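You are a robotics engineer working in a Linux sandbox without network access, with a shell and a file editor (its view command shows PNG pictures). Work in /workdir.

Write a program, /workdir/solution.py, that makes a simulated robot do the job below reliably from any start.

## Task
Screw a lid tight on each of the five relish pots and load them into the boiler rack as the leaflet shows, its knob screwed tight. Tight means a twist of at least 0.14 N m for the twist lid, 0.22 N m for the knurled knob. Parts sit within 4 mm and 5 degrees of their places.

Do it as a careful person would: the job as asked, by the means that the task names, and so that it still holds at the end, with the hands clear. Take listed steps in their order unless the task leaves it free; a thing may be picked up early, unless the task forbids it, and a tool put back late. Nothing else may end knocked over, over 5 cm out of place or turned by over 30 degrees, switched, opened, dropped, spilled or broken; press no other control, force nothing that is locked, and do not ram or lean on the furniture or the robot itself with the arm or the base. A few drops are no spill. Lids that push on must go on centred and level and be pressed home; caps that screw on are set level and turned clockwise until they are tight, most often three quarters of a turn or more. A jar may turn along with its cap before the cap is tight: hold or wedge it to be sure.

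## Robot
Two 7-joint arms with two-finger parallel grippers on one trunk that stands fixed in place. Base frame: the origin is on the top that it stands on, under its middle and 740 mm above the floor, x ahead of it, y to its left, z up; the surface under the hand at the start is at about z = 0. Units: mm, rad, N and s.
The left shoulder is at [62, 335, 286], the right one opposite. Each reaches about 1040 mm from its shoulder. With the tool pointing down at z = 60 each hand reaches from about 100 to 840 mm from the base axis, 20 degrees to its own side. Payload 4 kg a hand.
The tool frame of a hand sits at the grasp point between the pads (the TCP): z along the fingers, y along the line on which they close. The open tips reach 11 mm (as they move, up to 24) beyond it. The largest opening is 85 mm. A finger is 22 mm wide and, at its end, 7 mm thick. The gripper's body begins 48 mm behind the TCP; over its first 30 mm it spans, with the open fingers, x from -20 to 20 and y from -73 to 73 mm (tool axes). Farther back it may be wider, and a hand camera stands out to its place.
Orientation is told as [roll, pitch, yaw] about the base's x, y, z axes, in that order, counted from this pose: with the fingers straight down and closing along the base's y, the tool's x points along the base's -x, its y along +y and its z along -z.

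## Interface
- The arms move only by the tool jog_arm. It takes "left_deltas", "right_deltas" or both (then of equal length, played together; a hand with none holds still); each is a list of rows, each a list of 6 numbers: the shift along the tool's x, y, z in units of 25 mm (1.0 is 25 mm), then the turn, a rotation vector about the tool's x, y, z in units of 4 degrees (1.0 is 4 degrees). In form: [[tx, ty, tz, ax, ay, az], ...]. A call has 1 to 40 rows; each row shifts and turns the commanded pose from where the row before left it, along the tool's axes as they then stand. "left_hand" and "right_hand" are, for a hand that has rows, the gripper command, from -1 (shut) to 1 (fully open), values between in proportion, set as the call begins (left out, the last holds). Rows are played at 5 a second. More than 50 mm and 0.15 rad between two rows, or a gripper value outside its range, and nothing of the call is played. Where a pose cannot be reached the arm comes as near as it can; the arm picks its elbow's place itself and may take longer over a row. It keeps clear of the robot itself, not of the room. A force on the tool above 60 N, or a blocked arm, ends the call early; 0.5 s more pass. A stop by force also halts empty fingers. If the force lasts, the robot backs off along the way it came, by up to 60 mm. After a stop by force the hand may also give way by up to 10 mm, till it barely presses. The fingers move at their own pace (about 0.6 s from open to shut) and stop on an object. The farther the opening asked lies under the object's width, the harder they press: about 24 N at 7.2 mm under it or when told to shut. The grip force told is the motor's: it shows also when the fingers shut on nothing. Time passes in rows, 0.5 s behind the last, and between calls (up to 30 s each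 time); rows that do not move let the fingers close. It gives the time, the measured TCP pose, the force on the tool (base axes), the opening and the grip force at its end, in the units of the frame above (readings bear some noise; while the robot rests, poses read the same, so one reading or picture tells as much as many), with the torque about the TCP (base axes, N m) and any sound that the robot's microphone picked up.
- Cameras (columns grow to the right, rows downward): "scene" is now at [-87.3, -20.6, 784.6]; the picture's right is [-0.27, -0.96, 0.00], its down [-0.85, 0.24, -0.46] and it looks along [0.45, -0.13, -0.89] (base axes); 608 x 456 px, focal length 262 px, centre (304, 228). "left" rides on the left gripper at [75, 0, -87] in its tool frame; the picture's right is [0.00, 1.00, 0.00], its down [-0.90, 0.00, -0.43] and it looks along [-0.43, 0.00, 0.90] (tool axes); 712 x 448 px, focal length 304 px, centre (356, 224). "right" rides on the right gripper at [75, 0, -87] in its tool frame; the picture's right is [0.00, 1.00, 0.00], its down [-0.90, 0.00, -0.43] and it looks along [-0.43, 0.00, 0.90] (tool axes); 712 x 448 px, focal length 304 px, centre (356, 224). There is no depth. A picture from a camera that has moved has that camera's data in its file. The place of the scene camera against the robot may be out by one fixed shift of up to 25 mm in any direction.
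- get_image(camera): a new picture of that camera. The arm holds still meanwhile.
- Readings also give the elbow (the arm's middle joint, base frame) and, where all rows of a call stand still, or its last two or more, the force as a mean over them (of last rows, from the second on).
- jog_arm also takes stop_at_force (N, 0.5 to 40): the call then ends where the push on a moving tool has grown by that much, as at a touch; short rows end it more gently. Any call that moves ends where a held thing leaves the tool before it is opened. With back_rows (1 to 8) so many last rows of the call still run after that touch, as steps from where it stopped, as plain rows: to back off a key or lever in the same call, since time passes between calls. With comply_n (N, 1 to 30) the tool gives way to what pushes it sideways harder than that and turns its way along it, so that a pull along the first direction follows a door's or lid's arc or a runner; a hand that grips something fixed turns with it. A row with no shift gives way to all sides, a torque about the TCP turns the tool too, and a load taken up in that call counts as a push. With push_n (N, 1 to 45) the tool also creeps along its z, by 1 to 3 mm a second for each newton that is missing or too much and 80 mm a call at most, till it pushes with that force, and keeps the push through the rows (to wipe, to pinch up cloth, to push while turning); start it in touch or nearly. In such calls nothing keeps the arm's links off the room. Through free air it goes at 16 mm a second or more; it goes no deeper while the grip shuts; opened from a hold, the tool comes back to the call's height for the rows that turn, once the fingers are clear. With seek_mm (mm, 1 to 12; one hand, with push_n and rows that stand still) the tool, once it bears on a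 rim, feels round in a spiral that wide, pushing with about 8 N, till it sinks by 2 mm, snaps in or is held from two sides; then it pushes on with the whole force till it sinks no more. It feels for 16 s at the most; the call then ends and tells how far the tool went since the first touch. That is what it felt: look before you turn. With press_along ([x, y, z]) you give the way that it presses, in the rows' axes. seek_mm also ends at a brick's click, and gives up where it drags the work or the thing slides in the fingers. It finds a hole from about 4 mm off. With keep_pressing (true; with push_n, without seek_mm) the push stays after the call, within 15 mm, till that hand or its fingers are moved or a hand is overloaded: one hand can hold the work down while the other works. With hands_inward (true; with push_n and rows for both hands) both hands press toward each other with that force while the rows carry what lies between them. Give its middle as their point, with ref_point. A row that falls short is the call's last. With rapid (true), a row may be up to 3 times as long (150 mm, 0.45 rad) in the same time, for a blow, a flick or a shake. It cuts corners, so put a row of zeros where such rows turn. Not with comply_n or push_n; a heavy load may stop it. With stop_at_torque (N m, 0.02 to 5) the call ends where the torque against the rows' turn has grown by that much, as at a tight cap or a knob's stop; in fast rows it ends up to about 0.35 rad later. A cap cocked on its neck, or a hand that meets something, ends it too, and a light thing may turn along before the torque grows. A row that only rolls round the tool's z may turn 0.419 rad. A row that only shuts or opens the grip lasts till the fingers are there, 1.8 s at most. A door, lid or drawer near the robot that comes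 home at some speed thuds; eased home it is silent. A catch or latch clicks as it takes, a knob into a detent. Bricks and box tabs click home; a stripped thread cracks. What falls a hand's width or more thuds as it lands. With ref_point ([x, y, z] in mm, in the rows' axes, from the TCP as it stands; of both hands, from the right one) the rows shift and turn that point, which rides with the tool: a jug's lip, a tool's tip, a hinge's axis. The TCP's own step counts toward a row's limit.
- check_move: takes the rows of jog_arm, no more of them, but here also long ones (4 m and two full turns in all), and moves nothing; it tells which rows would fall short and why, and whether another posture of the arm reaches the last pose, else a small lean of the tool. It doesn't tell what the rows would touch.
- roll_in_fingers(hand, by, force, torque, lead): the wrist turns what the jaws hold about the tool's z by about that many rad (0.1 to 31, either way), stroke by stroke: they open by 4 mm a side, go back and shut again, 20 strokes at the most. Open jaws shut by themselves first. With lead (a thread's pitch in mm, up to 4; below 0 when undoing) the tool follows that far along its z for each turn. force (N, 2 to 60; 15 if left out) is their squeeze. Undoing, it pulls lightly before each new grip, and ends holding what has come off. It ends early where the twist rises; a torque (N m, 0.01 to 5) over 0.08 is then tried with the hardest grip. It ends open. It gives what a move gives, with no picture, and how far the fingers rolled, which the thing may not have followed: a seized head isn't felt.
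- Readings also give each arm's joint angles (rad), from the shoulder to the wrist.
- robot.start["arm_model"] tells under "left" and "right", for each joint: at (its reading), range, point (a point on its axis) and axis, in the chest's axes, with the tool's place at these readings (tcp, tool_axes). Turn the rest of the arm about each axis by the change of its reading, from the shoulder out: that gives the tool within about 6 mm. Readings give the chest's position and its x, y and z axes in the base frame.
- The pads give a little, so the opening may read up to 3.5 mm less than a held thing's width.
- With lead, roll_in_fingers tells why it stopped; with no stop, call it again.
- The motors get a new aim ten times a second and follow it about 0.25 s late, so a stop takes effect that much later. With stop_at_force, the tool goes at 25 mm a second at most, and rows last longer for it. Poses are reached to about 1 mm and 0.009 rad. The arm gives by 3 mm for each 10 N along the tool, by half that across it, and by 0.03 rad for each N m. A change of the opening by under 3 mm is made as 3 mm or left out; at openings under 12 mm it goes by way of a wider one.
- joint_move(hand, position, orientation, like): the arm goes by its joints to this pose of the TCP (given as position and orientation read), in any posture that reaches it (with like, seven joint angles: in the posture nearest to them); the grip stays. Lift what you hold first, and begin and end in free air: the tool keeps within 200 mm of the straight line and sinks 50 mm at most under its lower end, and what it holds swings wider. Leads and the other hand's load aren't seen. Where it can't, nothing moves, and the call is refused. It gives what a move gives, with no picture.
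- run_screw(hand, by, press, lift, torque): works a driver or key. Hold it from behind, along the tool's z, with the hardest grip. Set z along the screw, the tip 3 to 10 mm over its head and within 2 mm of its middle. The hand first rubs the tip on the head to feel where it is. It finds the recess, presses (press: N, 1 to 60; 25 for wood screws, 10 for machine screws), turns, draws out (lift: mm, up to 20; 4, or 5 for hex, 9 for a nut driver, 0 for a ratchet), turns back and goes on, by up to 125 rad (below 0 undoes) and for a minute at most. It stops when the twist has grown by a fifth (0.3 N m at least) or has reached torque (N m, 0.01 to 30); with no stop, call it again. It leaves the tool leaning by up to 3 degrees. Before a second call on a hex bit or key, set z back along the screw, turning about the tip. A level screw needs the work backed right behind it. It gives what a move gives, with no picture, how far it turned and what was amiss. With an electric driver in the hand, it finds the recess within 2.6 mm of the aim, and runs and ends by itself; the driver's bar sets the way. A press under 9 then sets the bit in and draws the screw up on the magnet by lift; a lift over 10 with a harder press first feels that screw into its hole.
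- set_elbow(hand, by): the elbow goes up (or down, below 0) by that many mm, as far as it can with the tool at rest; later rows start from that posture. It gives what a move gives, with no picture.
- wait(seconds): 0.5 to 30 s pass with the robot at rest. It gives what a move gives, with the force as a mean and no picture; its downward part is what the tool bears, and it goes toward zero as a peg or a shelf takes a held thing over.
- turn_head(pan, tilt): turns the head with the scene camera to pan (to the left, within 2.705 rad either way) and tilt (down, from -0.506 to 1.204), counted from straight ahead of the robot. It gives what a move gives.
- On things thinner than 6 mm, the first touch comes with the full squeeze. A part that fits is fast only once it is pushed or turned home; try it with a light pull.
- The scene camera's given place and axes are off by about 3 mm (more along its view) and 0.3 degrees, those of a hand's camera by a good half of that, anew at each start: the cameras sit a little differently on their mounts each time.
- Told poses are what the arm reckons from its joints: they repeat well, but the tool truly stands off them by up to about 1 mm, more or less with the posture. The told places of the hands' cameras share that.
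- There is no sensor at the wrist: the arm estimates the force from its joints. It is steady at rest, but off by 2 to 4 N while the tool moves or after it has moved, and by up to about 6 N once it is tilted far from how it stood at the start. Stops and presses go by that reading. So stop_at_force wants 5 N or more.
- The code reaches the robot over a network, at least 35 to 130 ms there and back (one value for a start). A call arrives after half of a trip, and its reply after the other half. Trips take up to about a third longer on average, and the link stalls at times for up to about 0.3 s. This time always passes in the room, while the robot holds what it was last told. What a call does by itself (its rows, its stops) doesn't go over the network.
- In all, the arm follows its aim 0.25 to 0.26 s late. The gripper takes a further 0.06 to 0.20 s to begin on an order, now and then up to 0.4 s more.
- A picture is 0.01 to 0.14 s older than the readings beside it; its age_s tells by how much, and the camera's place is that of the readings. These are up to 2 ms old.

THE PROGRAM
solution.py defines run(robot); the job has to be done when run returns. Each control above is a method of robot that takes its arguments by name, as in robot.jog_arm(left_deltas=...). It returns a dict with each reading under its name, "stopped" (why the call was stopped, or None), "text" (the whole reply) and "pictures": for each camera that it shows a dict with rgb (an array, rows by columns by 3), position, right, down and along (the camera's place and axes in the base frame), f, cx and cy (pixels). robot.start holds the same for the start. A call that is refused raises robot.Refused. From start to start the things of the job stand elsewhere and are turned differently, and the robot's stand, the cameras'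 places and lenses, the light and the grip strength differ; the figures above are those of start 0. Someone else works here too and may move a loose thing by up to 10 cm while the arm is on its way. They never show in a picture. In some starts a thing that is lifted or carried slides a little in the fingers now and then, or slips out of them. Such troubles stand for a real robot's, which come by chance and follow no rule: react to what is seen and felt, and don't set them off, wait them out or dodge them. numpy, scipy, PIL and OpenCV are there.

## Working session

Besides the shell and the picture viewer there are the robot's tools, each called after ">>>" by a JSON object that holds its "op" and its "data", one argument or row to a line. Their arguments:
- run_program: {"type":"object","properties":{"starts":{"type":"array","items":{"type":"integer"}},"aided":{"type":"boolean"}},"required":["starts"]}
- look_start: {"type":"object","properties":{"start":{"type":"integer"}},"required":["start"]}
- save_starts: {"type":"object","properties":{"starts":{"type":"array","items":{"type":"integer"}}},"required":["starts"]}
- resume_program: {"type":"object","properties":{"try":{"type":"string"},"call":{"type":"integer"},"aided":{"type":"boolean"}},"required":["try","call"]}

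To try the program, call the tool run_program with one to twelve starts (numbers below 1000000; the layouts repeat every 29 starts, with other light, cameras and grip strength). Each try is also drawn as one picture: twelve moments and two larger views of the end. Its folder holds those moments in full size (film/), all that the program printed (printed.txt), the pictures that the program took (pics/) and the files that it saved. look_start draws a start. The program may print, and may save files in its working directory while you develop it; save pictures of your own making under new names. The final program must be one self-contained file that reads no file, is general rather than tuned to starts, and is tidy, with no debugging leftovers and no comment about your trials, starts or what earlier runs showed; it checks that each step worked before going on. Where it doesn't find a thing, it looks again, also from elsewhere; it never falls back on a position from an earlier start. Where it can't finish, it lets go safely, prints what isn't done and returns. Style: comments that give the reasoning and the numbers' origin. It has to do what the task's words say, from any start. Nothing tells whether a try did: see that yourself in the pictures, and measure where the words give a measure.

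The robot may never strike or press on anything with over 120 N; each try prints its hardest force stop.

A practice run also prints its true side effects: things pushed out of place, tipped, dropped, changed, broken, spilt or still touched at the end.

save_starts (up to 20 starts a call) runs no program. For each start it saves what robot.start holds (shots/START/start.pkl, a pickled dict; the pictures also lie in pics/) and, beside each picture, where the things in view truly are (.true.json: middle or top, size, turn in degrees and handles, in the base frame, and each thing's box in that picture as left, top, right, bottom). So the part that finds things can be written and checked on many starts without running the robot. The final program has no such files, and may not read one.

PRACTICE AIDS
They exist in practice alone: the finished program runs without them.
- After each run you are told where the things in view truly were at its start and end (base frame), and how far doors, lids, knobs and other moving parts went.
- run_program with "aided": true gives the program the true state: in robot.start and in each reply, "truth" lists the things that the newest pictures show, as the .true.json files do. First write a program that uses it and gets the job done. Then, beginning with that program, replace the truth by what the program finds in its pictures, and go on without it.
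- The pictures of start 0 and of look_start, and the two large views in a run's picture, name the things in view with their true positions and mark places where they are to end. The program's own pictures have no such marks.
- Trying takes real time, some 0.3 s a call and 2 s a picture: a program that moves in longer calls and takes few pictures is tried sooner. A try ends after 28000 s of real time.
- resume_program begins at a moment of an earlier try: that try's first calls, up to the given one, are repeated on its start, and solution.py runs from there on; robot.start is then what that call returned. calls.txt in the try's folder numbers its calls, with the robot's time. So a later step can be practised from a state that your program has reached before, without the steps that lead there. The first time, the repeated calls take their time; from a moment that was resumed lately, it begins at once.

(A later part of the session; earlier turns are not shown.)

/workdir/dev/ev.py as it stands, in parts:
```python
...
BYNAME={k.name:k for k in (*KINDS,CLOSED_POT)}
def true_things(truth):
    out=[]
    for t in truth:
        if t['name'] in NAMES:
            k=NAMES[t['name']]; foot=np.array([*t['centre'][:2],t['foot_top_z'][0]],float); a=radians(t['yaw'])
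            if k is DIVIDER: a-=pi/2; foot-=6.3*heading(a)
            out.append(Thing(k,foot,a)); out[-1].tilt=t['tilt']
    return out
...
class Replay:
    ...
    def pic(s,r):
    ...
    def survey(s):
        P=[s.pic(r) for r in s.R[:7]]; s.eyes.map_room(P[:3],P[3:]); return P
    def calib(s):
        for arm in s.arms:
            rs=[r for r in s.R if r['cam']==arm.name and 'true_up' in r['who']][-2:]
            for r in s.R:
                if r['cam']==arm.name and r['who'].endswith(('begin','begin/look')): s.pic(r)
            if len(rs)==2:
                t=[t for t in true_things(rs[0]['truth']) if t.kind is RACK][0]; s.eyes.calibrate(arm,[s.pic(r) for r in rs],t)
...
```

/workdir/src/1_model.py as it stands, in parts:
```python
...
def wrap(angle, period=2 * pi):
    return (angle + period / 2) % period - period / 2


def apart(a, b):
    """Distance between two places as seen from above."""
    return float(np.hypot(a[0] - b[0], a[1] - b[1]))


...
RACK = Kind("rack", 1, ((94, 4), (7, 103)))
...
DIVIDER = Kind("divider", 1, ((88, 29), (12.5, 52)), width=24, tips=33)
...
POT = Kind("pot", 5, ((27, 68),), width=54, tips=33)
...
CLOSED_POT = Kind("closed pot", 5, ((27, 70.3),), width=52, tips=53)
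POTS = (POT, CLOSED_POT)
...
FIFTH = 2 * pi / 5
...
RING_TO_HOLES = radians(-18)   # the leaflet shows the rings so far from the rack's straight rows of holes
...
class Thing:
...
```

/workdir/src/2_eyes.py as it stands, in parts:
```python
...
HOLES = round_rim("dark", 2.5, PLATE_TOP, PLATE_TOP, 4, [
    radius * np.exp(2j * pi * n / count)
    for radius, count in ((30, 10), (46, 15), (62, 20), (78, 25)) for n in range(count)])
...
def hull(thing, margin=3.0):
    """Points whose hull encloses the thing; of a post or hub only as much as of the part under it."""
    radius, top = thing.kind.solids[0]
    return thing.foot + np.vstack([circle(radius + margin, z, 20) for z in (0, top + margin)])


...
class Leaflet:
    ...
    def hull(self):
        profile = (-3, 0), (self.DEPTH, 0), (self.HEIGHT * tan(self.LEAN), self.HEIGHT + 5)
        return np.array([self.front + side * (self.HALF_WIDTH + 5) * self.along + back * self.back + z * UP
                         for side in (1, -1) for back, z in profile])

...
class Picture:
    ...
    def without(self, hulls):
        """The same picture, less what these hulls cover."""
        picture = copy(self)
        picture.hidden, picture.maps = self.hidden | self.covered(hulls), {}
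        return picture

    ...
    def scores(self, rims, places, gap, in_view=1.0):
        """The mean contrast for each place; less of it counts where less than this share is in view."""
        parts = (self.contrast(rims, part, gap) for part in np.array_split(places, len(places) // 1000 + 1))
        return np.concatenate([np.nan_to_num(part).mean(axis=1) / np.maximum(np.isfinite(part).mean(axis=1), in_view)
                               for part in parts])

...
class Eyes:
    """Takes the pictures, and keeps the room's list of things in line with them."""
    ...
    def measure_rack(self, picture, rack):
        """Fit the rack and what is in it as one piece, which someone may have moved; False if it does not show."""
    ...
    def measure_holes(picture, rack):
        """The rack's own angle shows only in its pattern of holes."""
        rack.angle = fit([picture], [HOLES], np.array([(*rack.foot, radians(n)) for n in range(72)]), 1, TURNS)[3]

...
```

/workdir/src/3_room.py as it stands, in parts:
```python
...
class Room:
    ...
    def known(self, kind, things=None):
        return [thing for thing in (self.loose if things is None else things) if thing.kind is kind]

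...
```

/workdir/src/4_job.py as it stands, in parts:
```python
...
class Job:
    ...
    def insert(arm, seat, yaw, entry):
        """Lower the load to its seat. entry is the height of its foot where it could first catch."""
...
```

>>> {"op": "run_program", "data": {
  "starts": [224,225,226,227,228,229,230,231,232,233,234,235],
  "aided": true
}}

```text
start 224: the program ran to its end; ended at 1280 s after 696 calls; force stops 0; side effects: none; picture: runs/053_start224/film.png
truly, at the start (base frame, mm): boiler rack middle [470.0, -50.0, 52.0], turned 0.0 degrees; ring divider middle [912.0, -102.0, 26.0], turned -83.0 degrees; relish pot middle [311.0, -125.0, 34.0], turned -111.0 degrees; relish pot middle [-1.0, -100.0, 34.0], turned 76.0 degrees; relish pot middle [87.0, -81.0, 34.0], turned -108.0 degrees; relish pot middle [279.0, -36.0, 34.0], turned -23.0 degrees; relish pot middle [311.0, -316.0, 34.0], turned 111.0 degrees; clamp disc middle [90.0, 161.0, 9.0], turned 163.0 degrees; twist lid middle [543.0, -221.0, 6.0], turned 148.0 degrees; twist lid middle [863.0, 81.0, 6.0], turned -131.0 degrees; twist lid middle [715.0, -128.0, 6.0], turned -80.0 degrees; twist lid middle [751.0, 35.0, 6.0], turned -164.0 degrees; twist lid middle [274.0, 59.0, 6.0], turned -9.0 degrees; knurled knob middle [610.0, 89.0, 17.0], turned 41.0 degrees; leaflet middle [546.0, 262.0, 133.0], turned 0.0 degrees
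truly, at the end (base frame, mm): boiler rack middle [471.0, -51.0, 52.0], turned 0.0 degrees; ring divider middle [466.0, -53.0, 30.0], turned -73.0 degrees; relish pot middle [525.0, -71.0, 38.0], turned 172.0 degrees; relish pot middle [471.0, -107.0, 38.0], turned -145.0 degrees; relish pot middle [440.0, -4.0, 38.0], turned 73.0 degrees; relish pot middle [418.0, -67.0, 38.0], turned 129.0 degrees; clamp disc middle [471.0, -51.0, 84.0], turned 139.0 degrees; twist lid middle [506.0, -7.0, 69.0], turned 109.0 degrees; twist lid middle [525.0, -71.0, 69.0], turned 173.0 degrees; twist lid middle [418.0, -67.0, 69.0], turned -175.0 degrees; twist lid middle [471.0, -107.0, 69.0], turned 79.0 degrees; twist lid middle [440.0, -4.0, 69.0], turned -112.0 degrees; knurled knob middle [471.0, -51.0, 110.0], turned 142.0 degrees; leaflet middle [546.0, 262.0, 133.0], turned 0.0 degrees
lifting a pot to tighten its lid: the right arm stopped in row 5 (right hand): the held thing left the tool; the commanded pose is now the measured one
The rack is loaded.

start 225: the program ran to its end; ended at 1151 s after 571 calls; force stops 0; side effects: none; picture: runs/053_start225/film.png
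truly, at the start (base frame, mm): boiler rack middle [336.0, 185.0, 52.0], turned -105.0 degrees; ring divider middle [375.0, -293.0, 26.0], turned -32.0 degrees; relish pot middle [444.0, 467.0, 34.0], turned 28.0 degrees; relish pot middle [176.0, 369.0, 34.0], turned -13.0 degrees; relish pot middle [431.0, 351.0, 34.0], turned -71.0 degrees; relish pot middle [313.0, 373.0, 34.0], turned -71.0 degrees; relish pot middle [330.0, 474.0, 34.0], turned 97.0 degrees; clamp disc middle [453.0, 639.0, 9.0], turned -36.0 degrees; twist lid middle [134.0, 138.0, 6.0], turned 85.0 degrees; twist lid middle [230.0, -77.0, 6.0], turned -70.0 degrees; twist lid middle [131.0, 26.0, 6.0], turned 56.0 degrees; twist lid middle [392.0, -69.0, 6.0], turned -86.0 degrees; twist lid middle [312.0, -23.0, 6.0], turned -78.0 degrees; knurled knob middle [400.0, 7.0, 17.0], turned -161.0 degrees; leaflet middle [620.0, 240.0, 133.0], turned -84.0 degrees
truly, at the end (base frame, mm): boiler rack middle [336.0, 185.0, 52.0], turned -105.0 degrees; ring divider middle [340.0, 182.0, 30.0], turned 38.0 degrees; relish pot middle [389.0, 205.0, 38.0], turned 40.0 degrees; relish pot middle [305.0, 141.0, 38.0], turned 79.0 degrees; relish pot middle [283.0, 202.0, 38.0], turned -77.0 degrees; relish pot middle [335.0, 243.0, 38.0], turned -150.0 degrees; relish pot middle [370.0, 142.0, 38.0], turned 26.0 degrees; clamp disc middle [336.0, 186.0, 84.0], turned -102.0 degrees; twist lid middle [335.0, 243.0, 69.0], turned 13.0 degrees; twist lid middle [389.0, 205.0, 69.0], turned 166.0 degrees; twist lid middle [305.0, 141.0, 69.0], turned -24.0 degrees; twist lid middle [370.0, 142.0, 69.0], turned -176.0 degrees; twist lid middle [283.0, 202.0, 69.0], turned -140.0 degrees; knurled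 knob middle [336.0, 185.0, 110.0], turned -55.0 degrees; leaflet middle [529.0, -730.0, 133.0], turned -90.0 degrees
The rack is loaded.

start 226: the program ran to its end; ended at 1331 s after 721 calls; force stops 0; side effects: none; picture: runs/053_start226/film.png
truly, at the start (base frame, mm): boiler rack middle [523.0, 37.0, 52.0], turned -178.0 degrees; ring divider middle [56.0, 166.0, 26.0], turned 169.0 degrees; relish pot middle [624.0, 232.0, 34.0], turned 80.0 degrees; relish pot middle [718.0, 239.0, 34.0], turned -96.0 degrees; relish pot middle [901.0, 91.0, 34.0], turned 65.0 degrees; relish pot middle [747.0, 71.0, 34.0], turned -110.0 degrees; relish pot middle [694.0, -75.0, 34.0], turned 45.0 degrees; clamp disc middle [896.0, -60.0, 9.0], turned 44.0 degrees; twist lid middle [428.0, 210.0, 6.0], turned -20.0 degrees; twist lid middle [277.0, 147.0, 6.0], turned -168.0 degrees; twist lid middle [367.0, 29.0, 6.0], turned 163.0 degrees; twist lid middle [346.0, -72.0, 6.0], turned 180.0 degrees; twist lid middle [255.0, -73.0, 6.0], turned 178.0 degrees; knurled knob middle [523.0, 225.0, 17.0], turned -51.0 degrees; leaflet middle [528.0, -285.0, 133.0], turned -173.0 degrees
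truly, at the end (base frame, mm): boiler rack middle [523.0, 36.0, 52.0], turned -178.0 degrees; ring divider middle [524.0, 42.0, 30.0], turned 176.0 degrees; relish pot middle [528.0, 91.0, 38.0], turned 10.0 degrees; relish pot middle [487.0, -7.0, 38.0], turned 155.0 degrees; relish pot middle [553.0, -11.0, 38.0], turned 37.0 degrees; relish pot middle [473.0, 58.0, 38.0], turned -100.0 degrees; relish pot middle [578.0, 49.0, 38.0], turned 46.0 degrees; clamp disc middle [524.0, 36.0, 84.0], turned 44.0 degrees; twist lid middle [528.0, 91.0, 69.0], turned -93.0 degrees; twist lid middle [487.0, -7.0, 69.0], turned 107.0 degrees; twist lid middle [578.0, 49.0, 69.0], turned 139.0 degrees; twist lid middle [473.0, 58.0, 69.0], turned 125.0 degrees; twist lid middle [553.0, -11.0, 69.0], turned 89.0 degrees; knurled knob middle [523.0, 36.0, 110.0], turned 30.0 degrees; leaflet middle [528.0, -285.0, 133.0], turned -173.0 degrees
lifting a pot to tighten its lid: the left arm stopped in row 5 (left hand): the held thing left the tool; the commanded pose is now the measured one
setting the lids: the left arm stopped in row 4 (left hand): the held thing left the tool; the commanded pose is now the measured one
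The rack is loaded.

start 227: the program ran to its end; ended at 1337 s after 720 calls; force stops 0; side effects: none; picture: runs/053_start227/film.png
truly, at the start (base frame, mm): boiler rack middle [470.0, -65.0, 52.0], turned -2.0 degrees; ring divider middle [889.0, -102.0, 26.0], turned -84.0 degrees; relish pot middle [301.0, -37.0, 34.0], turned -17.0 degrees; relish pot middle [385.0, -232.0, 34.0], turned 60.0 degrees; relish pot middle [119.0, -186.0, 34.0], turned 140.0 degrees; relish pot middle [107.0, -70.0, 34.0], turned 96.0 degrees; relish pot middle [377.0, 85.0, 34.0], turned -61.0 degrees; clamp disc middle [106.0, 154.0, 9.0], turned 56.0 degrees; twist lid middle [619.0, -305.0, 6.0], turned -23.0 degrees; twist lid middle [627.0, 60.0, 6.0], turned 90.0 degrees; twist lid middle [526.0, 90.0, 6.0], turned -5.0 degrees; twist lid middle [677.0, -44.0, 6.0], turned -176.0 degrees; twist lid middle [745.0, 51.0, 6.0], turned -138.0 degrees; knurled knob middle [497.0, -298.0, 17.0], turned 122.0 degrees; leaflet middle [444.0, 287.0, 133.0], turned -1.0 degrees
truly, at the end (base frame, mm): boiler rack middle [469.0, -65.0, 52.0], turned -2.0 degrees; ring divider middle [466.0, -59.0, 30.0], turned -146.0 degrees; relish pot middle [504.0, -20.0, 38.0], turned 8.0 degrees; relish pot middle [416.0, -79.0, 38.0], turned 80.0 degrees; relish pot middle [521.0, -82.0, 38.0], turned -171.0 degrees; relish pot middle [467.0, -119.0, 38.0], turned 97.0 degrees; relish pot middle [439.0, -17.0, 38.0], turned 30.0 degrees; clamp disc middle [468.0, -65.0, 84.0], turned 5.0 degrees; twist lid middle [467.0, -119.0, 69.0], turned -118.0 degrees; twist lid middle [439.0, -17.0, 69.0], turned -20.0 degrees; twist lid middle [504.0, -20.0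, 69.0], turned -91.0 degrees; twist lid middle [416.0, -79.0, 69.0], turned 93.0 degrees; twist lid middle [521.0, -82.0, 69.0], turned 176.0 degrees; knurled knob middle [469.0, -65.0, 110.0], turned -108.0 degrees; leaflet middle [444.0, 287.0, 133.0], turned -1.0 degrees
The rack is loaded.

start 228: the program ran to its end; ended at 1428 s after 789 calls; force stops 0; side effects: none; picture: runs/053_start228/film.png
truly, at the start (base frame, mm): boiler rack middle [462.0, -61.0, 52.0], turned 3.0 degrees; ring divider middle [934.0, -44.0, 26.0], turned 31.0 degrees; relish pot middle [282.0, -245.0, 34.0], turned -92.0 degrees; relish pot middle [147.0, -17.0, 34.0], turned -89.0 degrees; relish pot middle [-7.0, -151.0, 34.0], turned -164.0 degrees; relish pot middle [250.0, 29.0, 34.0], turned 0.0 degrees; relish pot middle [294.0, -111.0, 34.0], turned 147.0 degrees; clamp disc middle [102.0, 190.0, 9.0], turned -7.0 degrees; twist lid middle [649.0, -70.0, 6.0], turned -35.0 degrees; twist lid middle [611.0, 118.0, 6.0], turned 57.0 degrees; twist lid middle [428.0, 113.0, 6.0], turned 121.0 degrees; twist lid middle [714.0, -218.0, 6.0], turned 153.0 degrees; twist lid middle [485.0, -281.0, 6.0], turned 43.0 degrees; knurled knob middle [772.0, 69.0, 17.0], turned -124.0 degrees; leaflet middle [502.0, 273.0, 133.0], turned 1.0 degrees
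truly, at the end (base frame, mm): boiler rack middle [458.0, -64.0, 52.0], turned 2.0 degrees; ring divider middle [461.0, -59.0, 30.0], turned 146.0 degrees; relish pot middle [422.0, -19.0, 38.0], turned -64.0 degrees; relish pot middle [405.0, -83.0, 38.0], turned -13.0 degrees; relish pot middle [460.0, -119.0, 38.0], turned -142.0 degrees; relish pot middle [489.0, -17.0, 38.0], turned -53.0 degrees; relish pot middle [510.0, -80.0, 38.0], turned -160.0 degrees; clamp disc middle [459.0, -64.0, 84.0], turned 28.0 degrees; twist lid middle [489.0, -17.0, 69.0], turned -89.0 degrees; twist lid middle [405.0, -83.0, 69.0], turned -51.0 degrees; twist lid middle [510.0, -80.0, 69.0], turned 65.0 degrees; twist lid middle [460.0, -119.0, 69.0], turned 58.0 degrees; twist lid middle [422.0, -19.0, 69.0], turned -16.0 degrees; knurled knob middle [458.0, -64.0, 110.0], turned -51.0 degrees; leaflet middle [502.0, 273.0, 133.0], turned 1.0 degrees
seating a pot: the right arm stopped in row 7 (right hand): the held thing left the tool; the commanded pose is now the measured one
lifting a pot to tighten its lid: the right arm stopped in row 5 (right hand): the held thing left the tool; the commanded pose is now the measured one
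The rack is loaded.

start 229: the program ran to its end; ended at 1176 s after 600 calls; force stops 0; side effects: none; picture: runs/053_start229/film.png
truly, at the start (base frame, mm): boiler rack middle [300.0, 180.0, 52.0], turned -90.0 degrees; ring divider middle [435.0, -210.0, 26.0], turned -99.0 degrees; relish pot middle [161.0, 329.0, 34.0], turned 148.0 degrees; relish pot middle [366.0, 410.0, 34.0], turned -87.0 degrees; relish pot middle [253.0, 355.0, 34.0], turned 150.0 degrees; clamp disc middle [375.0, 586.0, 9.0], turned 179.0 degrees; twist lid middle [221.0, -100.0, 6.0], turned -54.0 degrees; twist lid middle [473.0, 43.0, 6.0], turned -110.0 degrees; twist lid middle [303.0, -13.0, 6.0], turned 166.0 degrees; twist lid middle [143.0, 237.0, 6.0], turned -98.0 degrees; twist lid middle [179.0, 1.0, 6.0], turned -136.0 degrees; knurled knob middle [443.0, -64.0, 17.0], turned 65.0 degrees; leaflet middle [630.0, 172.0, 133.0], turned -91.0 degrees
truly, at the end (base frame, mm): boiler rack middle [300.0, 180.0, 52.0], turned -90.0 degrees; ring divider middle [298.0, 175.0, 30.0], turned -18.0 degrees; relish pot middle [245.0, 180.0, 38.0], turned 164.0 degrees; relish pot middle [283.0, 127.0, 38.0], turned 162.0 degrees; relish pot middle [345.0, 148.0, 38.0], turned 54.0 degrees; relish pot middle [283.0, 233.0, 38.0], turned 79.0 degrees; relish pot middle [346.0, 213.0, 38.0], turned 153.0 degrees; clamp disc middle [300.0, 180.0, 84.0], turned 108.0 degrees; twist lid middle [346.0, 213.0, 69.0], turned -155.0 degrees; twist lid middle [345.0, 148.0, 69.0], turned 68.0 degrees; twist lid middle [245.0, 180.0, 69.0], turned 125.0 degrees; twist lid middle [283.0, 233.0, 69.0], turned -59.0 degrees; twist lid middle [283.0,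 127.0, 69.0], turned 135.0 degrees; knurled knob middle [300.0, 180.0, 110.0], turned 176.0 degrees; leaflet middle [529.0, -730.0, 133.0], turned -90.0 degrees
The rack is loaded.

start 230: the program ran to its end; ended at 1170 s after 586 calls; force stops 0; side effects: none; picture: runs/053_start230/film.png
truly, at the start (base frame, mm): boiler rack middle [275.0, -17.0, 52.0], turned -97.0 degrees; ring divider middle [444.0, -432.0, 26.0], turned 129.0 degrees; relish pot middle [382.0, 208.0, 34.0], turned -89.0 degrees; relish pot middle [263.0, 148.0, 34.0], turned -80.0 degrees; relish pot middle [160.0, 308.0, 34.0], turned 108.0 degrees; relish pot middle [294.0, 292.0, 34.0], turned 100.0 degrees; relish pot middle [495.0, 245.0, 34.0], turned -122.0 degrees; clamp disc middle [465.0, 392.0, 9.0], turned 25.0 degrees; twist lid middle [225.0, -339.0, 6.0], turned 179.0 degrees; twist lid middle [149.0, -273.0, 6.0], turned -85.0 degrees; twist lid middle [263.0, -180.0, 6.0], turned -108.0 degrees; twist lid middle [400.0, -199.0, 6.0], turned -76.0 degrees; twist lid middle [96.0, -73.0, 6.0], turned -108.0 degrees; knurled knob middle [431.0, -109.0, 17.0], turned 165.0 degrees; leaflet middle [638.0, -30.0, 133.0], turned -94.0 degrees
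truly, at the end (base frame, mm): boiler rack middle [276.0, -17.0, 52.0], turned -98.0 degrees; ring divider middle [274.0, -12.0, 30.0], turned -170.0 degrees; relish pot middle [220.0, -11.0, 38.0], turned -52.0 degrees; relish pot middle [265.0, 38.0, 38.0], turned -105.0 degrees; relish pot middle [325.0, 9.0, 38.0], turned 127.0 degrees; relish pot middle [252.0, -67.0, 38.0], turned 5.0 degrees; relish pot middle [315.0, -56.0, 38.0], turned -142.0 degrees; clamp disc middle [276.0, -17.0, 84.0], turned -43.0 degrees; twist lid middle [325.0, 9.0, 69.0], turned 107.0 degrees; twist lid middle [315.0, -56.0, 69.0], turned -160.0 degrees; twist lid middle [265.0, 38.0, 69.0], turned -132.0 degrees; twist lid middle [252.0, -67.0, 69.0], turned -122.0 degrees; twist lid middle [220.0, -11.0, 69.0], turned 162.0 degrees; knurled knob middle [276.0, -17.0, 110.0], turned -105.0 degrees
The rack is loaded.

start 231: the program ran to its end; ended at 1129 s after 629 calls; force stops 0; side effects: none; picture: runs/053_start231/film.png
truly, at the start (base frame, mm): boiler rack middle [501.0, -41.0, 52.0], turned 88.0 degrees; ring divider middle [906.0, -132.0, 26.0], turned 82.0 degrees; relish pot middle [260.0, -31.0, 34.0], turned -88.0 degrees; relish pot middle [353.0, -131.0, 34.0], turned -66.0 degrees; relish pot middle [266.0, -227.0, 34.0], turned 124.0 degrees; relish pot middle [377.0, -280.0, 34.0], turned -56.0 degrees; relish pot middle [183.0, 78.0, 34.0], turned -180.0 degrees; clamp disc middle [114.0, -198.0, 9.0], turned 92.0 degrees; twist lid middle [628.0, -379.0, 6.0], turned 91.0 degrees; twist lid middle [778.0, 90.0, 6.0], turned 45.0 degrees; twist lid middle [479.0, -235.0, 6.0], turned -116.0 degrees; twist lid middle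 [676.0, -125.0, 6.0], turned -72.0 degrees; twist lid middle [672.0, -21.0, 6.0], turned -45.0 degrees; knurled knob middle [663.0, -216.0, 17.0], turned 15.0 degrees; leaflet middle [478.0, 205.0, 133.0], turned -6.0 degrees
truly, at the end (base frame, mm): boiler rack middle [502.0, -41.0, 52.0], turned 88.0 degrees; ring divider middle [508.0, -42.0, 30.0], turned 87.0 degrees; relish pot middle [460.0, -7.0, 38.0], turned -161.0 degrees; relish pot middle [523.0, 11.0, 38.0], turned -19.0 degrees; relish pot middle [518.0, -95.0, 38.0], turned -141.0 degrees; relish pot middle [457.0, -72.0, 38.0], turned -21.0 degrees; relish pot middle [558.0, -45.0, 38.0], turned 119.0 degrees; clamp disc middle [503.0, -41.0, 84.0], turned 57.0 degrees; twist lid middle [558.0, -45.0, 69.0], turned 8.0 degrees; twist lid middle [518.0, -95.0, 69.0], turned -62.0 degrees; twist lid middle [457.0, -72.0, 69.0], turned 177.0 degrees; twist lid middle [460.0, -7.0, 69.0], turned -117.0 degrees; twist lid middle [523.0, 11.0, 69.0], turned -92.0 degrees; knurled knob middle [502.0, -41.0, 110.0], turned 136.0 degrees; leaflet middle [478.0, 205.0, 133.0], turned -6.0 degrees
The rack is loaded.

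start 232: the program ran to its end; ended at 1279 s after 638 calls; force stops 0; side effects: none; picture: runs/053_start232/film.png
truly, at the start (base frame, mm): boiler rack middle [322.0, -142.0, 52.0], turned 90.0 degrees; ring divider middle [282.0, -618.0, 26.0], turned -124.0 degrees; relish pot middle [56.0, 117.0, 34.0], turned 158.0 degrees; relish pot middle [192.0, 95.0, 34.0], turned -95.0 degrees; relish pot middle [216.0, 6.0, 34.0], turned -175.0 degrees; relish pot middle [364.0, 52.0, 34.0], turned 19.0 degrees; relish pot middle [399.0, 172.0, 34.0], turned 111.0 degrees; clamp disc middle [244.0, 269.0, 9.0], turned 6.0 degrees; twist lid middle [165.0, -186.0, 6.0], turned 83.0 degrees; twist lid middle [374.0, -323.0, 6.0], turned -80.0 degrees; twist lid middle [84.0, -219.0, 6.0], turned 166.0 degrees; twist lid middle [248.0, -360.0, 6.0], turned 116.0 degrees; knurled knob middle [376.0, -448.0, 17.0], turned 135.0 degrees; leaflet middle [559.0, -184.0, 133.0], turned -96.0 degrees
truly, at the end (base frame, mm): boiler rack middle [322.0, -142.0, 52.0], turned 90.0 degrees; ring divider middle [317.0, -145.0, 30.0], turned -57.0 degrees; relish pot middle [378.0, -144.0, 38.0], turned 85.0 degrees; relish pot middle [275.0, -173.0, 38.0], turned -167.0 degrees; relish pot middle [340.0, -89.0, 38.0], turned -153.0 degrees; relish pot middle [277.0, -108.0, 38.0], turned 36.0 degrees; relish pot middle [335.0, -196.0, 38.0], turned 78.0 degrees; clamp disc middle [321.0, -142.0, 84.0], turned -31.0 degrees; twist lid middle [378.0, -144.0, 69.0], turned -16.0 degrees; twist lid middle [340.0, -89.0, 69.0], turned 59.0 degrees; twist lid middle [277.0, -108.0, 69.0], turned -115.0 degrees; twist lid middle [335.0, -196.0, 69.0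], turned 20.0 degrees; twist lid middle [275.0, -173.0, 69.0], turned -18.0 degrees; knurled knob middle [322.0, -142.0, 110.0], turned -74.0 degrees; pressing board middle [370.0, 700.0, 15.0], turned -98.0 degrees
The rack is loaded.

start 233: the program ran to its end; ended at 1362 s after 696 calls; force stops 0; side effects: none; picture: runs/053_start233/film.png
truly, at the start (base frame, mm): boiler rack middle [360.0, 132.0, 52.0], turned 83.0 degrees; ring divider middle [324.0, -335.0, 26.0], turned -90.0 degrees; relish pot middle [340.0, 318.0, 34.0], turned 168.0 degrees; relish pot middle [443.0, 281.0, 34.0], turned -91.0 degrees; relish pot middle [223.0, 601.0, 34.0], turned -98.0 degrees; relish pot middle [445.0, 402.0, 34.0], turned 46.0 degrees; relish pot middle [149.0, 206.0, 34.0], turned 81.0 degrees; clamp disc middle [430.0, 548.0, 9.0], turned -165.0 degrees; twist lid middle [257.0, -192.0, 6.0], turned -165.0 degrees; twist lid middle [124.0, -204.0, 6.0], turned 109.0 degrees; twist lid middle [151.0, -89.0, 6.0], turned 141.0 degrees; twist lid middle [260.0, -80.0, 6.0], turned -126.0 degrees; twist lid middle [413.0, -71.0, 6.0], turned -90.0 degrees; knurled knob middle [160.0, 112.0, 17.0], turned -71.0 degrees; leaflet middle [633.0, 117.0, 133.0], turned -105.0 degrees
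truly, at the end (base frame, mm): boiler rack middle [361.0, 131.0, 52.0], turned 83.0 degrees; ring divider middle [356.0, 128.0, 30.0], turned -61.0 degrees; relish pot middle [320.0, 168.0, 38.0], turned 141.0 degrees; relish pot middle [416.0, 122.0, 38.0], turned -145.0 degrees; relish pot middle [371.0, 76.0, 38.0], turned -31.0 degrees; relish pot middle [312.0, 103.0, 38.0], turned 175.0 degrees; clamp disc middle [361.0, 131.0, 84.0], turned 131.0 degrees; twist lid middle [371.0, 76.0, 69.0], turned 98.0 degrees; twist lid middle [416.0, 122.0, 69.0], turned 5.0 degrees; twist lid middle [312.0, 103.0, 69.0], turned 63.0 degrees; twist lid middle [320.0, 168.0, 69.0], turned 171.0 degrees; twist lid middle [385.0, 182.0, 69.0], turned -147.0 degrees; knurled knob middle [361.0, 131.0, 110.0], turned 4.0 degrees
seating a pot: the left arm stopped in row 5 (left hand): the held thing left the tool; the commanded pose is now the measured one
The rack is loaded.

start 234: the program ran to its end; ended at 1220 s after 687 calls; force stops 0; side effects: none; picture: runs/053_start234/film.png
truly, at the start (base frame, mm): boiler rack middle [530.0, 50.0, 52.0], turned 180.0 degrees; ring divider middle [144.0, 145.0, 26.0], turned 90.0 degrees; relish pot middle [763.0, 295.0, 34.0], turned 140.0 degrees; relish pot middle [644.0, 207.0, 34.0], turned 14.0 degrees; relish pot middle [957.0, 224.0, 34.0], turned 8.0 degrees; relish pot middle [729.0, -119.0, 34.0], turned -17.0 degrees; relish pot middle [787.0, 56.0, 34.0], turned -83.0 degrees; clamp disc middle [964.0, -162.0, 9.0], turned 158.0 degrees; twist lid middle [505.0, 249.0, 6.0], turned -118.0 degrees; twist lid middle [457.0, -92.0, 6.0], turned 75.0 degrees; twist lid middle [591.0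, -111.0, 6.0], turned -69.0 degrees; twist lid middle [272.0, 166.0, 6.0], turned 100.0 degrees; twist lid middle [192.0, -134.0, 6.0], turned -101.0 degrees; knurled knob middle [292.0, 42.0, 17.0], turned -90.0 degrees; leaflet middle [460.0, -266.0, 133.0], turned 179.0 degrees
truly, at the end (base frame, mm): boiler rack middle [530.0, 50.0, 52.0], turned 180.0 degrees; ring divider middle [533.0, 44.0, 30.0], turned 37.0 degrees; relish pot middle [477.0, 65.0, 38.0], turned 142.0 degrees; relish pot middle [563.0, 3.0, 38.0], turned -7.0 degrees; relish pot middle [497.0, 3.0, 38.0], turned -96.0 degrees; relish pot middle [529.0, 104.0, 38.0], turned 72.0 degrees; relish pot middle [583.0, 66.0, 38.0], turned -37.0 degrees; clamp disc middle [530.0, 49.0, 84.0], turned 167.0 degrees; twist lid middle [529.0, 104.0, 69.0], turned 170.0 degrees; twist lid middle [563.0, 3.0, 69.0], turned 5.0 degrees; twist lid middle [583.0, 66.0, 69.0], turned 166.0 degrees; twist lid middle [477.0, 65.0, 69.0], turned 38.0 degrees; twist lid middle [497.0, 3.0, 69.0], turned -115.0 degrees; knurled knob middle [530.0, 50.0, 110.0], turned 22.0 degrees; leaflet middle [460.0, -266.0, 133.0], turned 179.0 degrees
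The rack is loaded.

start 235: the program ran to its end; ended at 1193 s after 664 calls; force stops 0; side effects: none; picture: runs/053_start235/film.png
truly, at the start (base frame, mm): boiler rack middle [470.0, -50.0, 52.0], turned 0.0 degrees; ring divider middle [868.0, -165.0, 26.0], turned -119.0 degrees; relish pot middle [418.0, -291.0, 34.0], turned -52.0 degrees; relish pot middle [534.0, -199.0, 34.0], turned 166.0 degrees; relish pot middle [207.0, -224.0, 34.0], turned -8.0 degrees; relish pot middle [307.0, -134.0, 34.0], turned 93.0 degrees; relish pot middle [291.0, 21.0, 34.0], turned 10.0 degrees; clamp disc middle [131.0, 108.0, 9.0], turned 2.0 degrees; twist lid middle [628.0, -273.0, 6.0], turned 20.0 degrees; twist lid middle [611.0, -101.0, 6.0], turned -85.0 degrees; twist lid middle [629.0, 11.0, 6.0], turned 57.0 degrees; twist lid middle [744.0, 1.0, 6.0], turned -12.0 degrees; twist lid middle [787.0, 92.0, 6.0], turned -176.0 degrees; knurled knob middle [494.0, 102.0, 17.0], turned -170.0 degrees; leaflet middle [447.0, 266.0, 133.0], turned -1.0 degrees
truly, at the end (base frame, mm): boiler rack middle [472.0, -51.0, 52.0], turned 0.0 degrees; ring divider middle [466.0, -53.0, 30.0], turned -76.0 degrees; relish pot middle [470.0, -106.0, 38.0], turned 49.0 degrees; relish pot middle [507.0, -8.0, 38.0], turned -147.0 degrees; relish pot middle [523.0, -73.0, 38.0], turned -31.0 degrees; relish pot middle [442.0, -4.0, 38.0], turned -164.0 degrees; relish pot middle [417.0, -66.0, 38.0], turned -13.0 degrees; clamp disc middle [471.0, -51.0, 84.0], turned 31.0 degrees; twist lid middle [417.0, -66.0, 69.0], turned -56.0 degrees; twist lid middle [507.0, -8.0, 69.0], turned -137.0 degrees; twist lid middle [442.0, -4.0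, 69.0], turned -22.0 degrees; twist lid middle [470.0, -106.0, 69.0], turned -119.0 degrees; twist lid middle [523.0, -73.0, 69.0], turned 110.0 degrees; knurled knob middle [472.0, -51.0, 110.0], turned -94.0 degrees; leaflet middle [447.0, 266.0, 133.0], turned -1.0 degrees
The rack is loaded.
```

```bash
cd /workdir && cat > dev/endchk.py <<'EOF'
"""end state against the nominal places in the rack's frame, from the aided logs"""
import sys,re,glob,numpy as np
for f in sorted(g for p in sys.argv[1:] for g in glob.glob(f'/workdir/runs/{p}/log.txt')):
    L=[l for l in open(f) if l.startswith('END')]
    if not L: continue
    T=[(k,*map(int,v)) for k,*v in re.findall(r'(\w)\((-?\d+),(-?\d+),(-?\d+) y(-?\d+) t(\d+)\)',L[-1])]
    R=[t for t in T if t[0]=='R']; V=[t for t in T if t[0]=='V']
    if not R or not V: print(f.split('/')[-2],'not in view'); continue
    R,V=R[0],V[0]; miss=(V[4]-R[4]+36)%72-36
    seats=np.array([[R[1]+56*np.cos(a),R[2]+56*np.sin(a)] for a in np.radians(R[4]-90+72*np.arange(5))])
    d=[round(float(np.linalg.norm(seats-t[1:3],axis=1).min()),1) for t in T if t[0]=='L']
    print(f.split('/')[-2],'divider off',miss,'lids off',d)
EOF
python dev/endchk.py '053_*' '040_*'
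```

```text
040_start200 divider off 0 lids off [1.7, 0.3, 1.0, 0.4, 1.3]
040_start201 divider off 0 lids off [1.8, 1.6, 0.9, 1.4, 1.3]
040_start202 divider off 0 lids off [305.3, 257.9, 145.1, 144.6, 117.1]
040_start203 divider off 0 lids off [2.0, 0.7, 1.3, 1.4, 1.0]
040_start204 divider off -1 lids off [0.5, 1.1, 2.5, 1.7, 2.3]
040_start205 divider off 0 lids off [1.4, 2.1, 1.0, 1.4, 1.9]
040_start206 divider off -3 lids off [1.3, 2.5, 2.0, 1.4, 3.9]
040_start207 divider off 1 lids off [2.2, 2.5, 2.7, 2.2, 1.7]
040_start208 divider off 0 lids off [1.5, 2.8, 2.4, 2.0, 2.4]
040_start209 divider off 0 lids off [2.0, 1.2, 1.5, 1.6, 1.6]
040_start210 divider off 0 lids off [2.4, 2.5, 2.5, 0.7, 2.0]
040_start211 divider off 1 lids off [1.4, 3.2, 1.0, 2.2, 1.0]
053_start224 divider off -1 lids off [2.5, 2.8, 1.3, 0.0, 2.6]
053_start225 divider off -1 lids off [2.8, 0.7, 3.0, 1.3, 2.7]
053_start226 divider off -6 lids off [7.0, 5.8, 6.6, 7.6, 5.3]
053_start227 divider off 0 lids off [2.0, 2.1, 1.0, 1.7, 2.2]
053_start228 divider off 0 lids off [0.7, 0.4, 1.9, 1.0, 1.8]
053_start229 divider off 0 lids off [0.7, 1.0, 1.0, 0.4, 0.4]
053_start230 divider off 0 lids off [0.5, 1.3, 1.3, 0.6, 1.9]
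053_start231 divider off -1 lids off [2.0, 0.6, 1.5, 2.2, 1.9]
053_start232 divider off -3 lids off [2.0, 0.7, 1.1, 4.4, 2.6]
053_start233 divider off 0 lids off [0.7, 2.3, 0.9, 1.2, 0.4]
053_start234 divider off 1 lids off [2.2, 1.7, 1.3, 2.3, 1.7]
053_start235 divider off -4 lids off [2.9, 3.1, 3.4, 2.2, 5.2]
```

```bash
cd /workdir && cat > dev/divang.py <<'EOF'
import sys,json
for run in sys.argv[1:]:
    out=[];last=None
    for r in map(json.loads,open(f'/workdir/runs/{run}/pics.jsonl')):
        T={t['name']:t for t in r['truth'] or []}
        if 'ring divider' in T and 'boiler rack' in T and abs(T['ring divider']['foot_top_z'][0]-4)<2:
            m=(T['ring divider']['yaw']-T['boiler rack']['yaw']+36)%72-36
            if m!=last: out.append('%d:%s:%+d'%(r['n'],r['step'].split()[0][:7]+r['step'].split()[-1][:3],m))
            last=m
    print(run,' '.join(out))
EOF
python dev/divang.py $(cd runs; ls -d 053_* 040_*)
```

```text
040_start200 66:settingdiv:+0 211:liftinglid:+1 269:liftinglid:+0
040_start201 51:settingdiv:-1 120:seatingpot:+0 192:tightenlid:-1 224:seatingpot:+1 251:liftinglid:+0 418:liftinglid:+1 462:seatingpot:+0 494:tightenlid:+1 524:seatingpot:+0
040_start202 80:settingdiv:+0
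040_start203 53:settingdiv:+0 323:liftinglid:-1 471:liftinglid:+0
040_start204 66:settingdiv:+0 185:liftinglid:-1 247:liftinglid:-2 309:liftinglid:-1
040_start205 64:settingdiv:+0 213:liftinglid:+1 416:liftinglid:+0
040_start206 63:settingdiv:-1 73:turningdiv:+0 89:seatingpot:-1 183:liftinglid:-2 332:liftinglid:+0 415:liftinglid:-2 456:seatingpot:-1 506:liftinglid:-3
040_start207 82:settingdiv:+2 90:turningdiv:+0 111:seatingpot:+1 462:tightenlid:+0 564:seatingpot:+1
040_start208 71:settingdiv:+0 196:liftinglid:-1 261:liftinglid:+0 299:seatingpot:-1 337:liftinglid:+0 408:liftinglid:+1 481:tightenlid:+0
040_start209 46:settingdiv:+6 55:turningdiv:+1 91:seatingpot:+0 131:seatingpot:+1 184:liftinglid:+0 317:tightenlid:-1 380:liftinglid:+0 388:tightenlid:-1 427:seatingpot:+0
040_start210 62:settingdiv:+0 72:turningdiv:-1 254:liftinglid:-2 262:tightenlid:-1 399:liftinglid:+0
040_start211 53:settingdiv:+3 61:turningdiv:+0 132:seatingpot:+1 174:liftinglid:+0 382:tightenlid:+1
053_start224 80:settingdiv:-1 215:liftinglid:-2 349:liftinglid:-1
053_start225 51:settingdiv:-1 91:seatingpot:-2 366:liftinglid:-1
053_start226 65:settingdiv:+0 274:clearinup:-7 329:seatingpot:-8 456:liftinglid:-7 567:seatingpot:-6
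053_start227 98:settingdiv:-1 106:turningdiv:+0 122:seatingpot:+1 386:seatingpot:-1 567:liftinglid:+1
053_start228 101:settingdiv:+0 283:liftinglid:-1 351:liftinglid:+0 459:liftinglid:-1 467:tightenlid:+0 602:liftinglid:+1 610:tightenlid:+0
053_start229 67:settingdiv:+0 126:seatingpot:+1 202:liftinglid:+0 383:liftinglid:+1
053_start230 51:settingdiv:-1 72:seatingpot:+0 240:liftinglid:-1 303:liftinglid:+0 379:liftinglid:-1 416:seatingpot:+0 439:liftinglid:-1
053_start231 64:settingdiv:+0 248:liftinglid:-1 409:liftinglid:+0 484:tightenlid:-1
053_start232 54:settingdiv:-1 72:seatingpot:+0 246:liftinglid:-1 445:seatingpot:-3
053_start233 147:settingdiv:+0 208:seatingpot:+1 227:seatingpot:+0
053_start234 64:settingdiv:+0 197:seatingpot:+1 301:liftinglid:+0 417:seatingpot:+1
053_start235 66:settingdiv:-1 97:seatingpot:-2 136:seatingpot:-1 168:seatingpot:-2 189:liftinglid:-3 323:liftinglid:-2 498:liftinglid:-3 512:tightenlid:-4
```

```bash
cd /workdir && cat > dev/holes.py <<'EOF'
import sys; sys.path.insert(0,'/workdir/dev')
from ev import *
for run in sys.argv[1:]:
    X=Replay(run); X.survey(); X.calib(); out=[]
    for r in X.R:
        if 'leave' not in r['who'] or r['step']!='seating a pot': continue
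        th=[(Thing(BYNAME[t[0]],np.array(t[1]),t[2]),t[3]) for t in r['things']]
        X.room.loaded=[t for t,l in th if l]; rack=[t for t,l in th if t.kind is RACK][0]
        if len(X.room.known(CLOSED_POT,X.room.loaded))<4 or len(X.room.loaded)<6: continue
        p=X.pic(r); X.eyes.measure_rack(p,rack); div=X.room.known(DIVIDER,X.room.loaded)[0]
        T=true_things(r['truth']); tr=[t for t in T if t.kind is RACK][0]; tv=[t for t in T if t.kind is DIVIDER][0]
        lids=[t for t in T if t.kind is POT and t.foot[2]>3 and apart(t.foot,tr.foot)<70]
        nominal=tr.angle-pi/2
        mean=np.mean([wrap(atan2(*(t.foot-tr.foot)[1::-1])-nominal,FIFTH) for t in lids])
        q=p.without([hull(t,1.0) for t in X.room.loaded if t.kind in POTS])
        s=q.scores([HOLES],np.array([(*rack.foot,radians(n)) for n in range(72)]),0.75); b=s.argmax()
        second=s[np.abs(wrap(np.radians(np.arange(72)-b),FIFTH))>radians(5)].max()
        Eyes.measure_holes(q,rack); e1=wrap(rack.angle+RING_TO_HOLES-nominal,FIFTH)
        a=rack.angle; Eyes.measure_holes(p,rack); e0=wrap(rack.angle+RING_TO_HOLES-nominal,FIFTH)
        out.append('holes %+.1f (bare %+.1f) 2nd %.2f est %+.1f pots %+.1f div %+.0f'%(np.degrees(e1),np.degrees(e0),second/s[b],*np.degrees([wrap(div.angle-a-RING_TO_HOLES,FIFTH),mean,wrap(tv.angle-nominal,FIFTH)])))
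    print(run[4:],' | '.join(out),flush=True)
EOF
export OMP_NUM_THREADS=1 OPENBLAS_NUM_THREADS=1
(timeout 560 python dev/holes.py $(cd runs; ls -d 053_*) > /tmp/o1 2>&1 & timeout 560 python dev/holes.py $(cd runs; ls -d 040_*) >/tmp/o2 2>&1; wait); cat /tmp/o1 /tmp/o2 | cut -c1-220
```

```text
start224 holes -0.3 (bare -0.3) 2nd 0.75 est -1.0 pots -1.5 div -1 | holes +0.1 (bare +0.4) 2nd 0.65 est -1.8 pots -1.4 div -1
start225 holes -0.4 (bare -0.3) 2nd 0.89 est -1.1 pots -1.6 div -1 | holes -1.0 (bare -1.3) 2nd 0.71 est -0.9 pots -1.7 div -1
start226 holes -0.1 (bare -2.0) 2nd 0.58 est -7.1 pots -7.1 div -7 | holes -0.6 (bare -30.0) 2nd 0.98 est -6.0 pots -6.4 div -6
start227 holes +0.1 (bare +0.3) 2nd 0.68 est -0.4 pots -0.4 div -1 | holes -0.3 (bare -0.3) 2nd 0.69 est +0.1 pots -0.3 div +1
start228 holes +0.9 (bare +0.3) 2nd 0.93 est -0.5 pots -0.1 div +0 | holes +0.3 (bare +1.4) 2nd 0.66 est -0.1 pots +0.1 div +0
start229 holes -0.3 (bare -0.3) 2nd 0.74 est +0.2 pots -0.4 div +1 | holes -0.4 (bare -0.3) 2nd 0.67 est +0.4 pots -0.1 div +1
start230 holes -0.6 (bare -0.2) 2nd 0.76 est +0.7 pots -0.1 div +0 | holes -0.1 (bare -0.5) 2nd 0.71 est -0.1 pots -0.1 div -1
start231 holes +0.3 (bare +0.0) 2nd 0.75 est -0.1 pots -0.4 div +0 | holes +0.4 (bare +0.3) 2nd 0.68 est -1.2 pots -0.6 div -1
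start232 holes -0.3 (bare -0.6) 2nd 0.77 est -1.6 pots -2.0 div -3 | holes -0.1 (bare -0.7) 2nd 0.65 est -1.9 pots -2.2 div -3
start233 holes +0.3 (bare -0.4) 2nd 0.73 est +0.0 pots +0.1 div +0 | holes +0.1 (bare +15.0) 2nd 0.80 est -0.2 pots -0.3 div +0
start234 holes -0.3 (bare -0.6) 2nd 0.73 est +1.3 pots +0.9 div +1 | holes -0.1 (bare -29.0) 2nd 0.93 est +0.4 pots +0.4 div +1
start235 holes +0.0 (bare -0.1) 2nd 0.67 est -2.0 pots -2.4 div -2 | holes +0.0 (bare +0.0) 2nd 0.81 est -3.5 pots -3.1 div -4
start200 holes +0.3 (bare +0.3) 2nd 0.89 est -0.0 pots -0.2 div +0 | holes -0.1 (bare -0.5) 2nd 0.67 est -0.0 pots -0.2 div +0
start201 holes +0.9 (bare +0.5) 2nd 0.96 est -0.7 pots -0.1 div +0 | holes +0.5 (bare +14.9) 2nd 0.81 est +0.2 pots +0.1 div +0
start202 
start203 holes -0.3 (bare -0.3) 2nd 0.87 est -0.0 pots -0.3 div -1 | holes -0.3 (bare -0.5) 2nd 0.66 est -0.2 pots -0.3 div +0
start204 holes -0.7 (bare -1.0) 2nd 0.78 est -0.1 pots -1.0 div -1 | holes -29.0 (bare -28.7) 2nd 0.94 est +27.7 pots -1.0 div -1
start205 holes -0.3 (bare +0.0) 2nd 0.58 est +0.4 pots +0.2 div +0 | holes -0.4 (bare -29.1) 2nd 0.72 est +1.0 pots +0.3 div +0
start206 holes -0.5 (bare +0.0) 2nd 0.64 est -0.6 pots -1.3 div -1 | holes +0.0 (bare +0.0) 2nd 0.67 est -1.7 pots -1.8 div -3
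start207 holes -0.4 (bare -0.4) 2nd 0.59 est +1.0 pots +0.9 div +0 | holes -0.3 (bare -29.4) 2nd 0.74 est +0.8 pots +1.0 div +1
start208 holes -0.1 (bare -0.3) 2nd 0.72 est +1.3 pots +1.0 div +1 | holes +0.1 (bare +0.0) 2nd 0.83 est +0.2 pots +0.5 div +0
start209 holes -0.5 (bare -0.5) 2nd 0.65 est +0.4 pots -0.4 div -0 | holes -0.1 (bare -0.7) 2nd 0.73 est +0.1 pots +0.1 div -0
start210 holes -0.5 (bare -0.5) 2nd 0.84 est +0.2 pots -0.4 div +0 | holes +0.1 (bare -0.4) 2nd 0.79 est -0.4 pots -0.4 div +0
start211 holes +0.3 (bare +0.3) 2nd 0.76 est -0.3 pots +0.3 div +1 | holes +0.4 (bare +0.6) 2nd 0.69 est +0.5 pots +1.0 div +1
```

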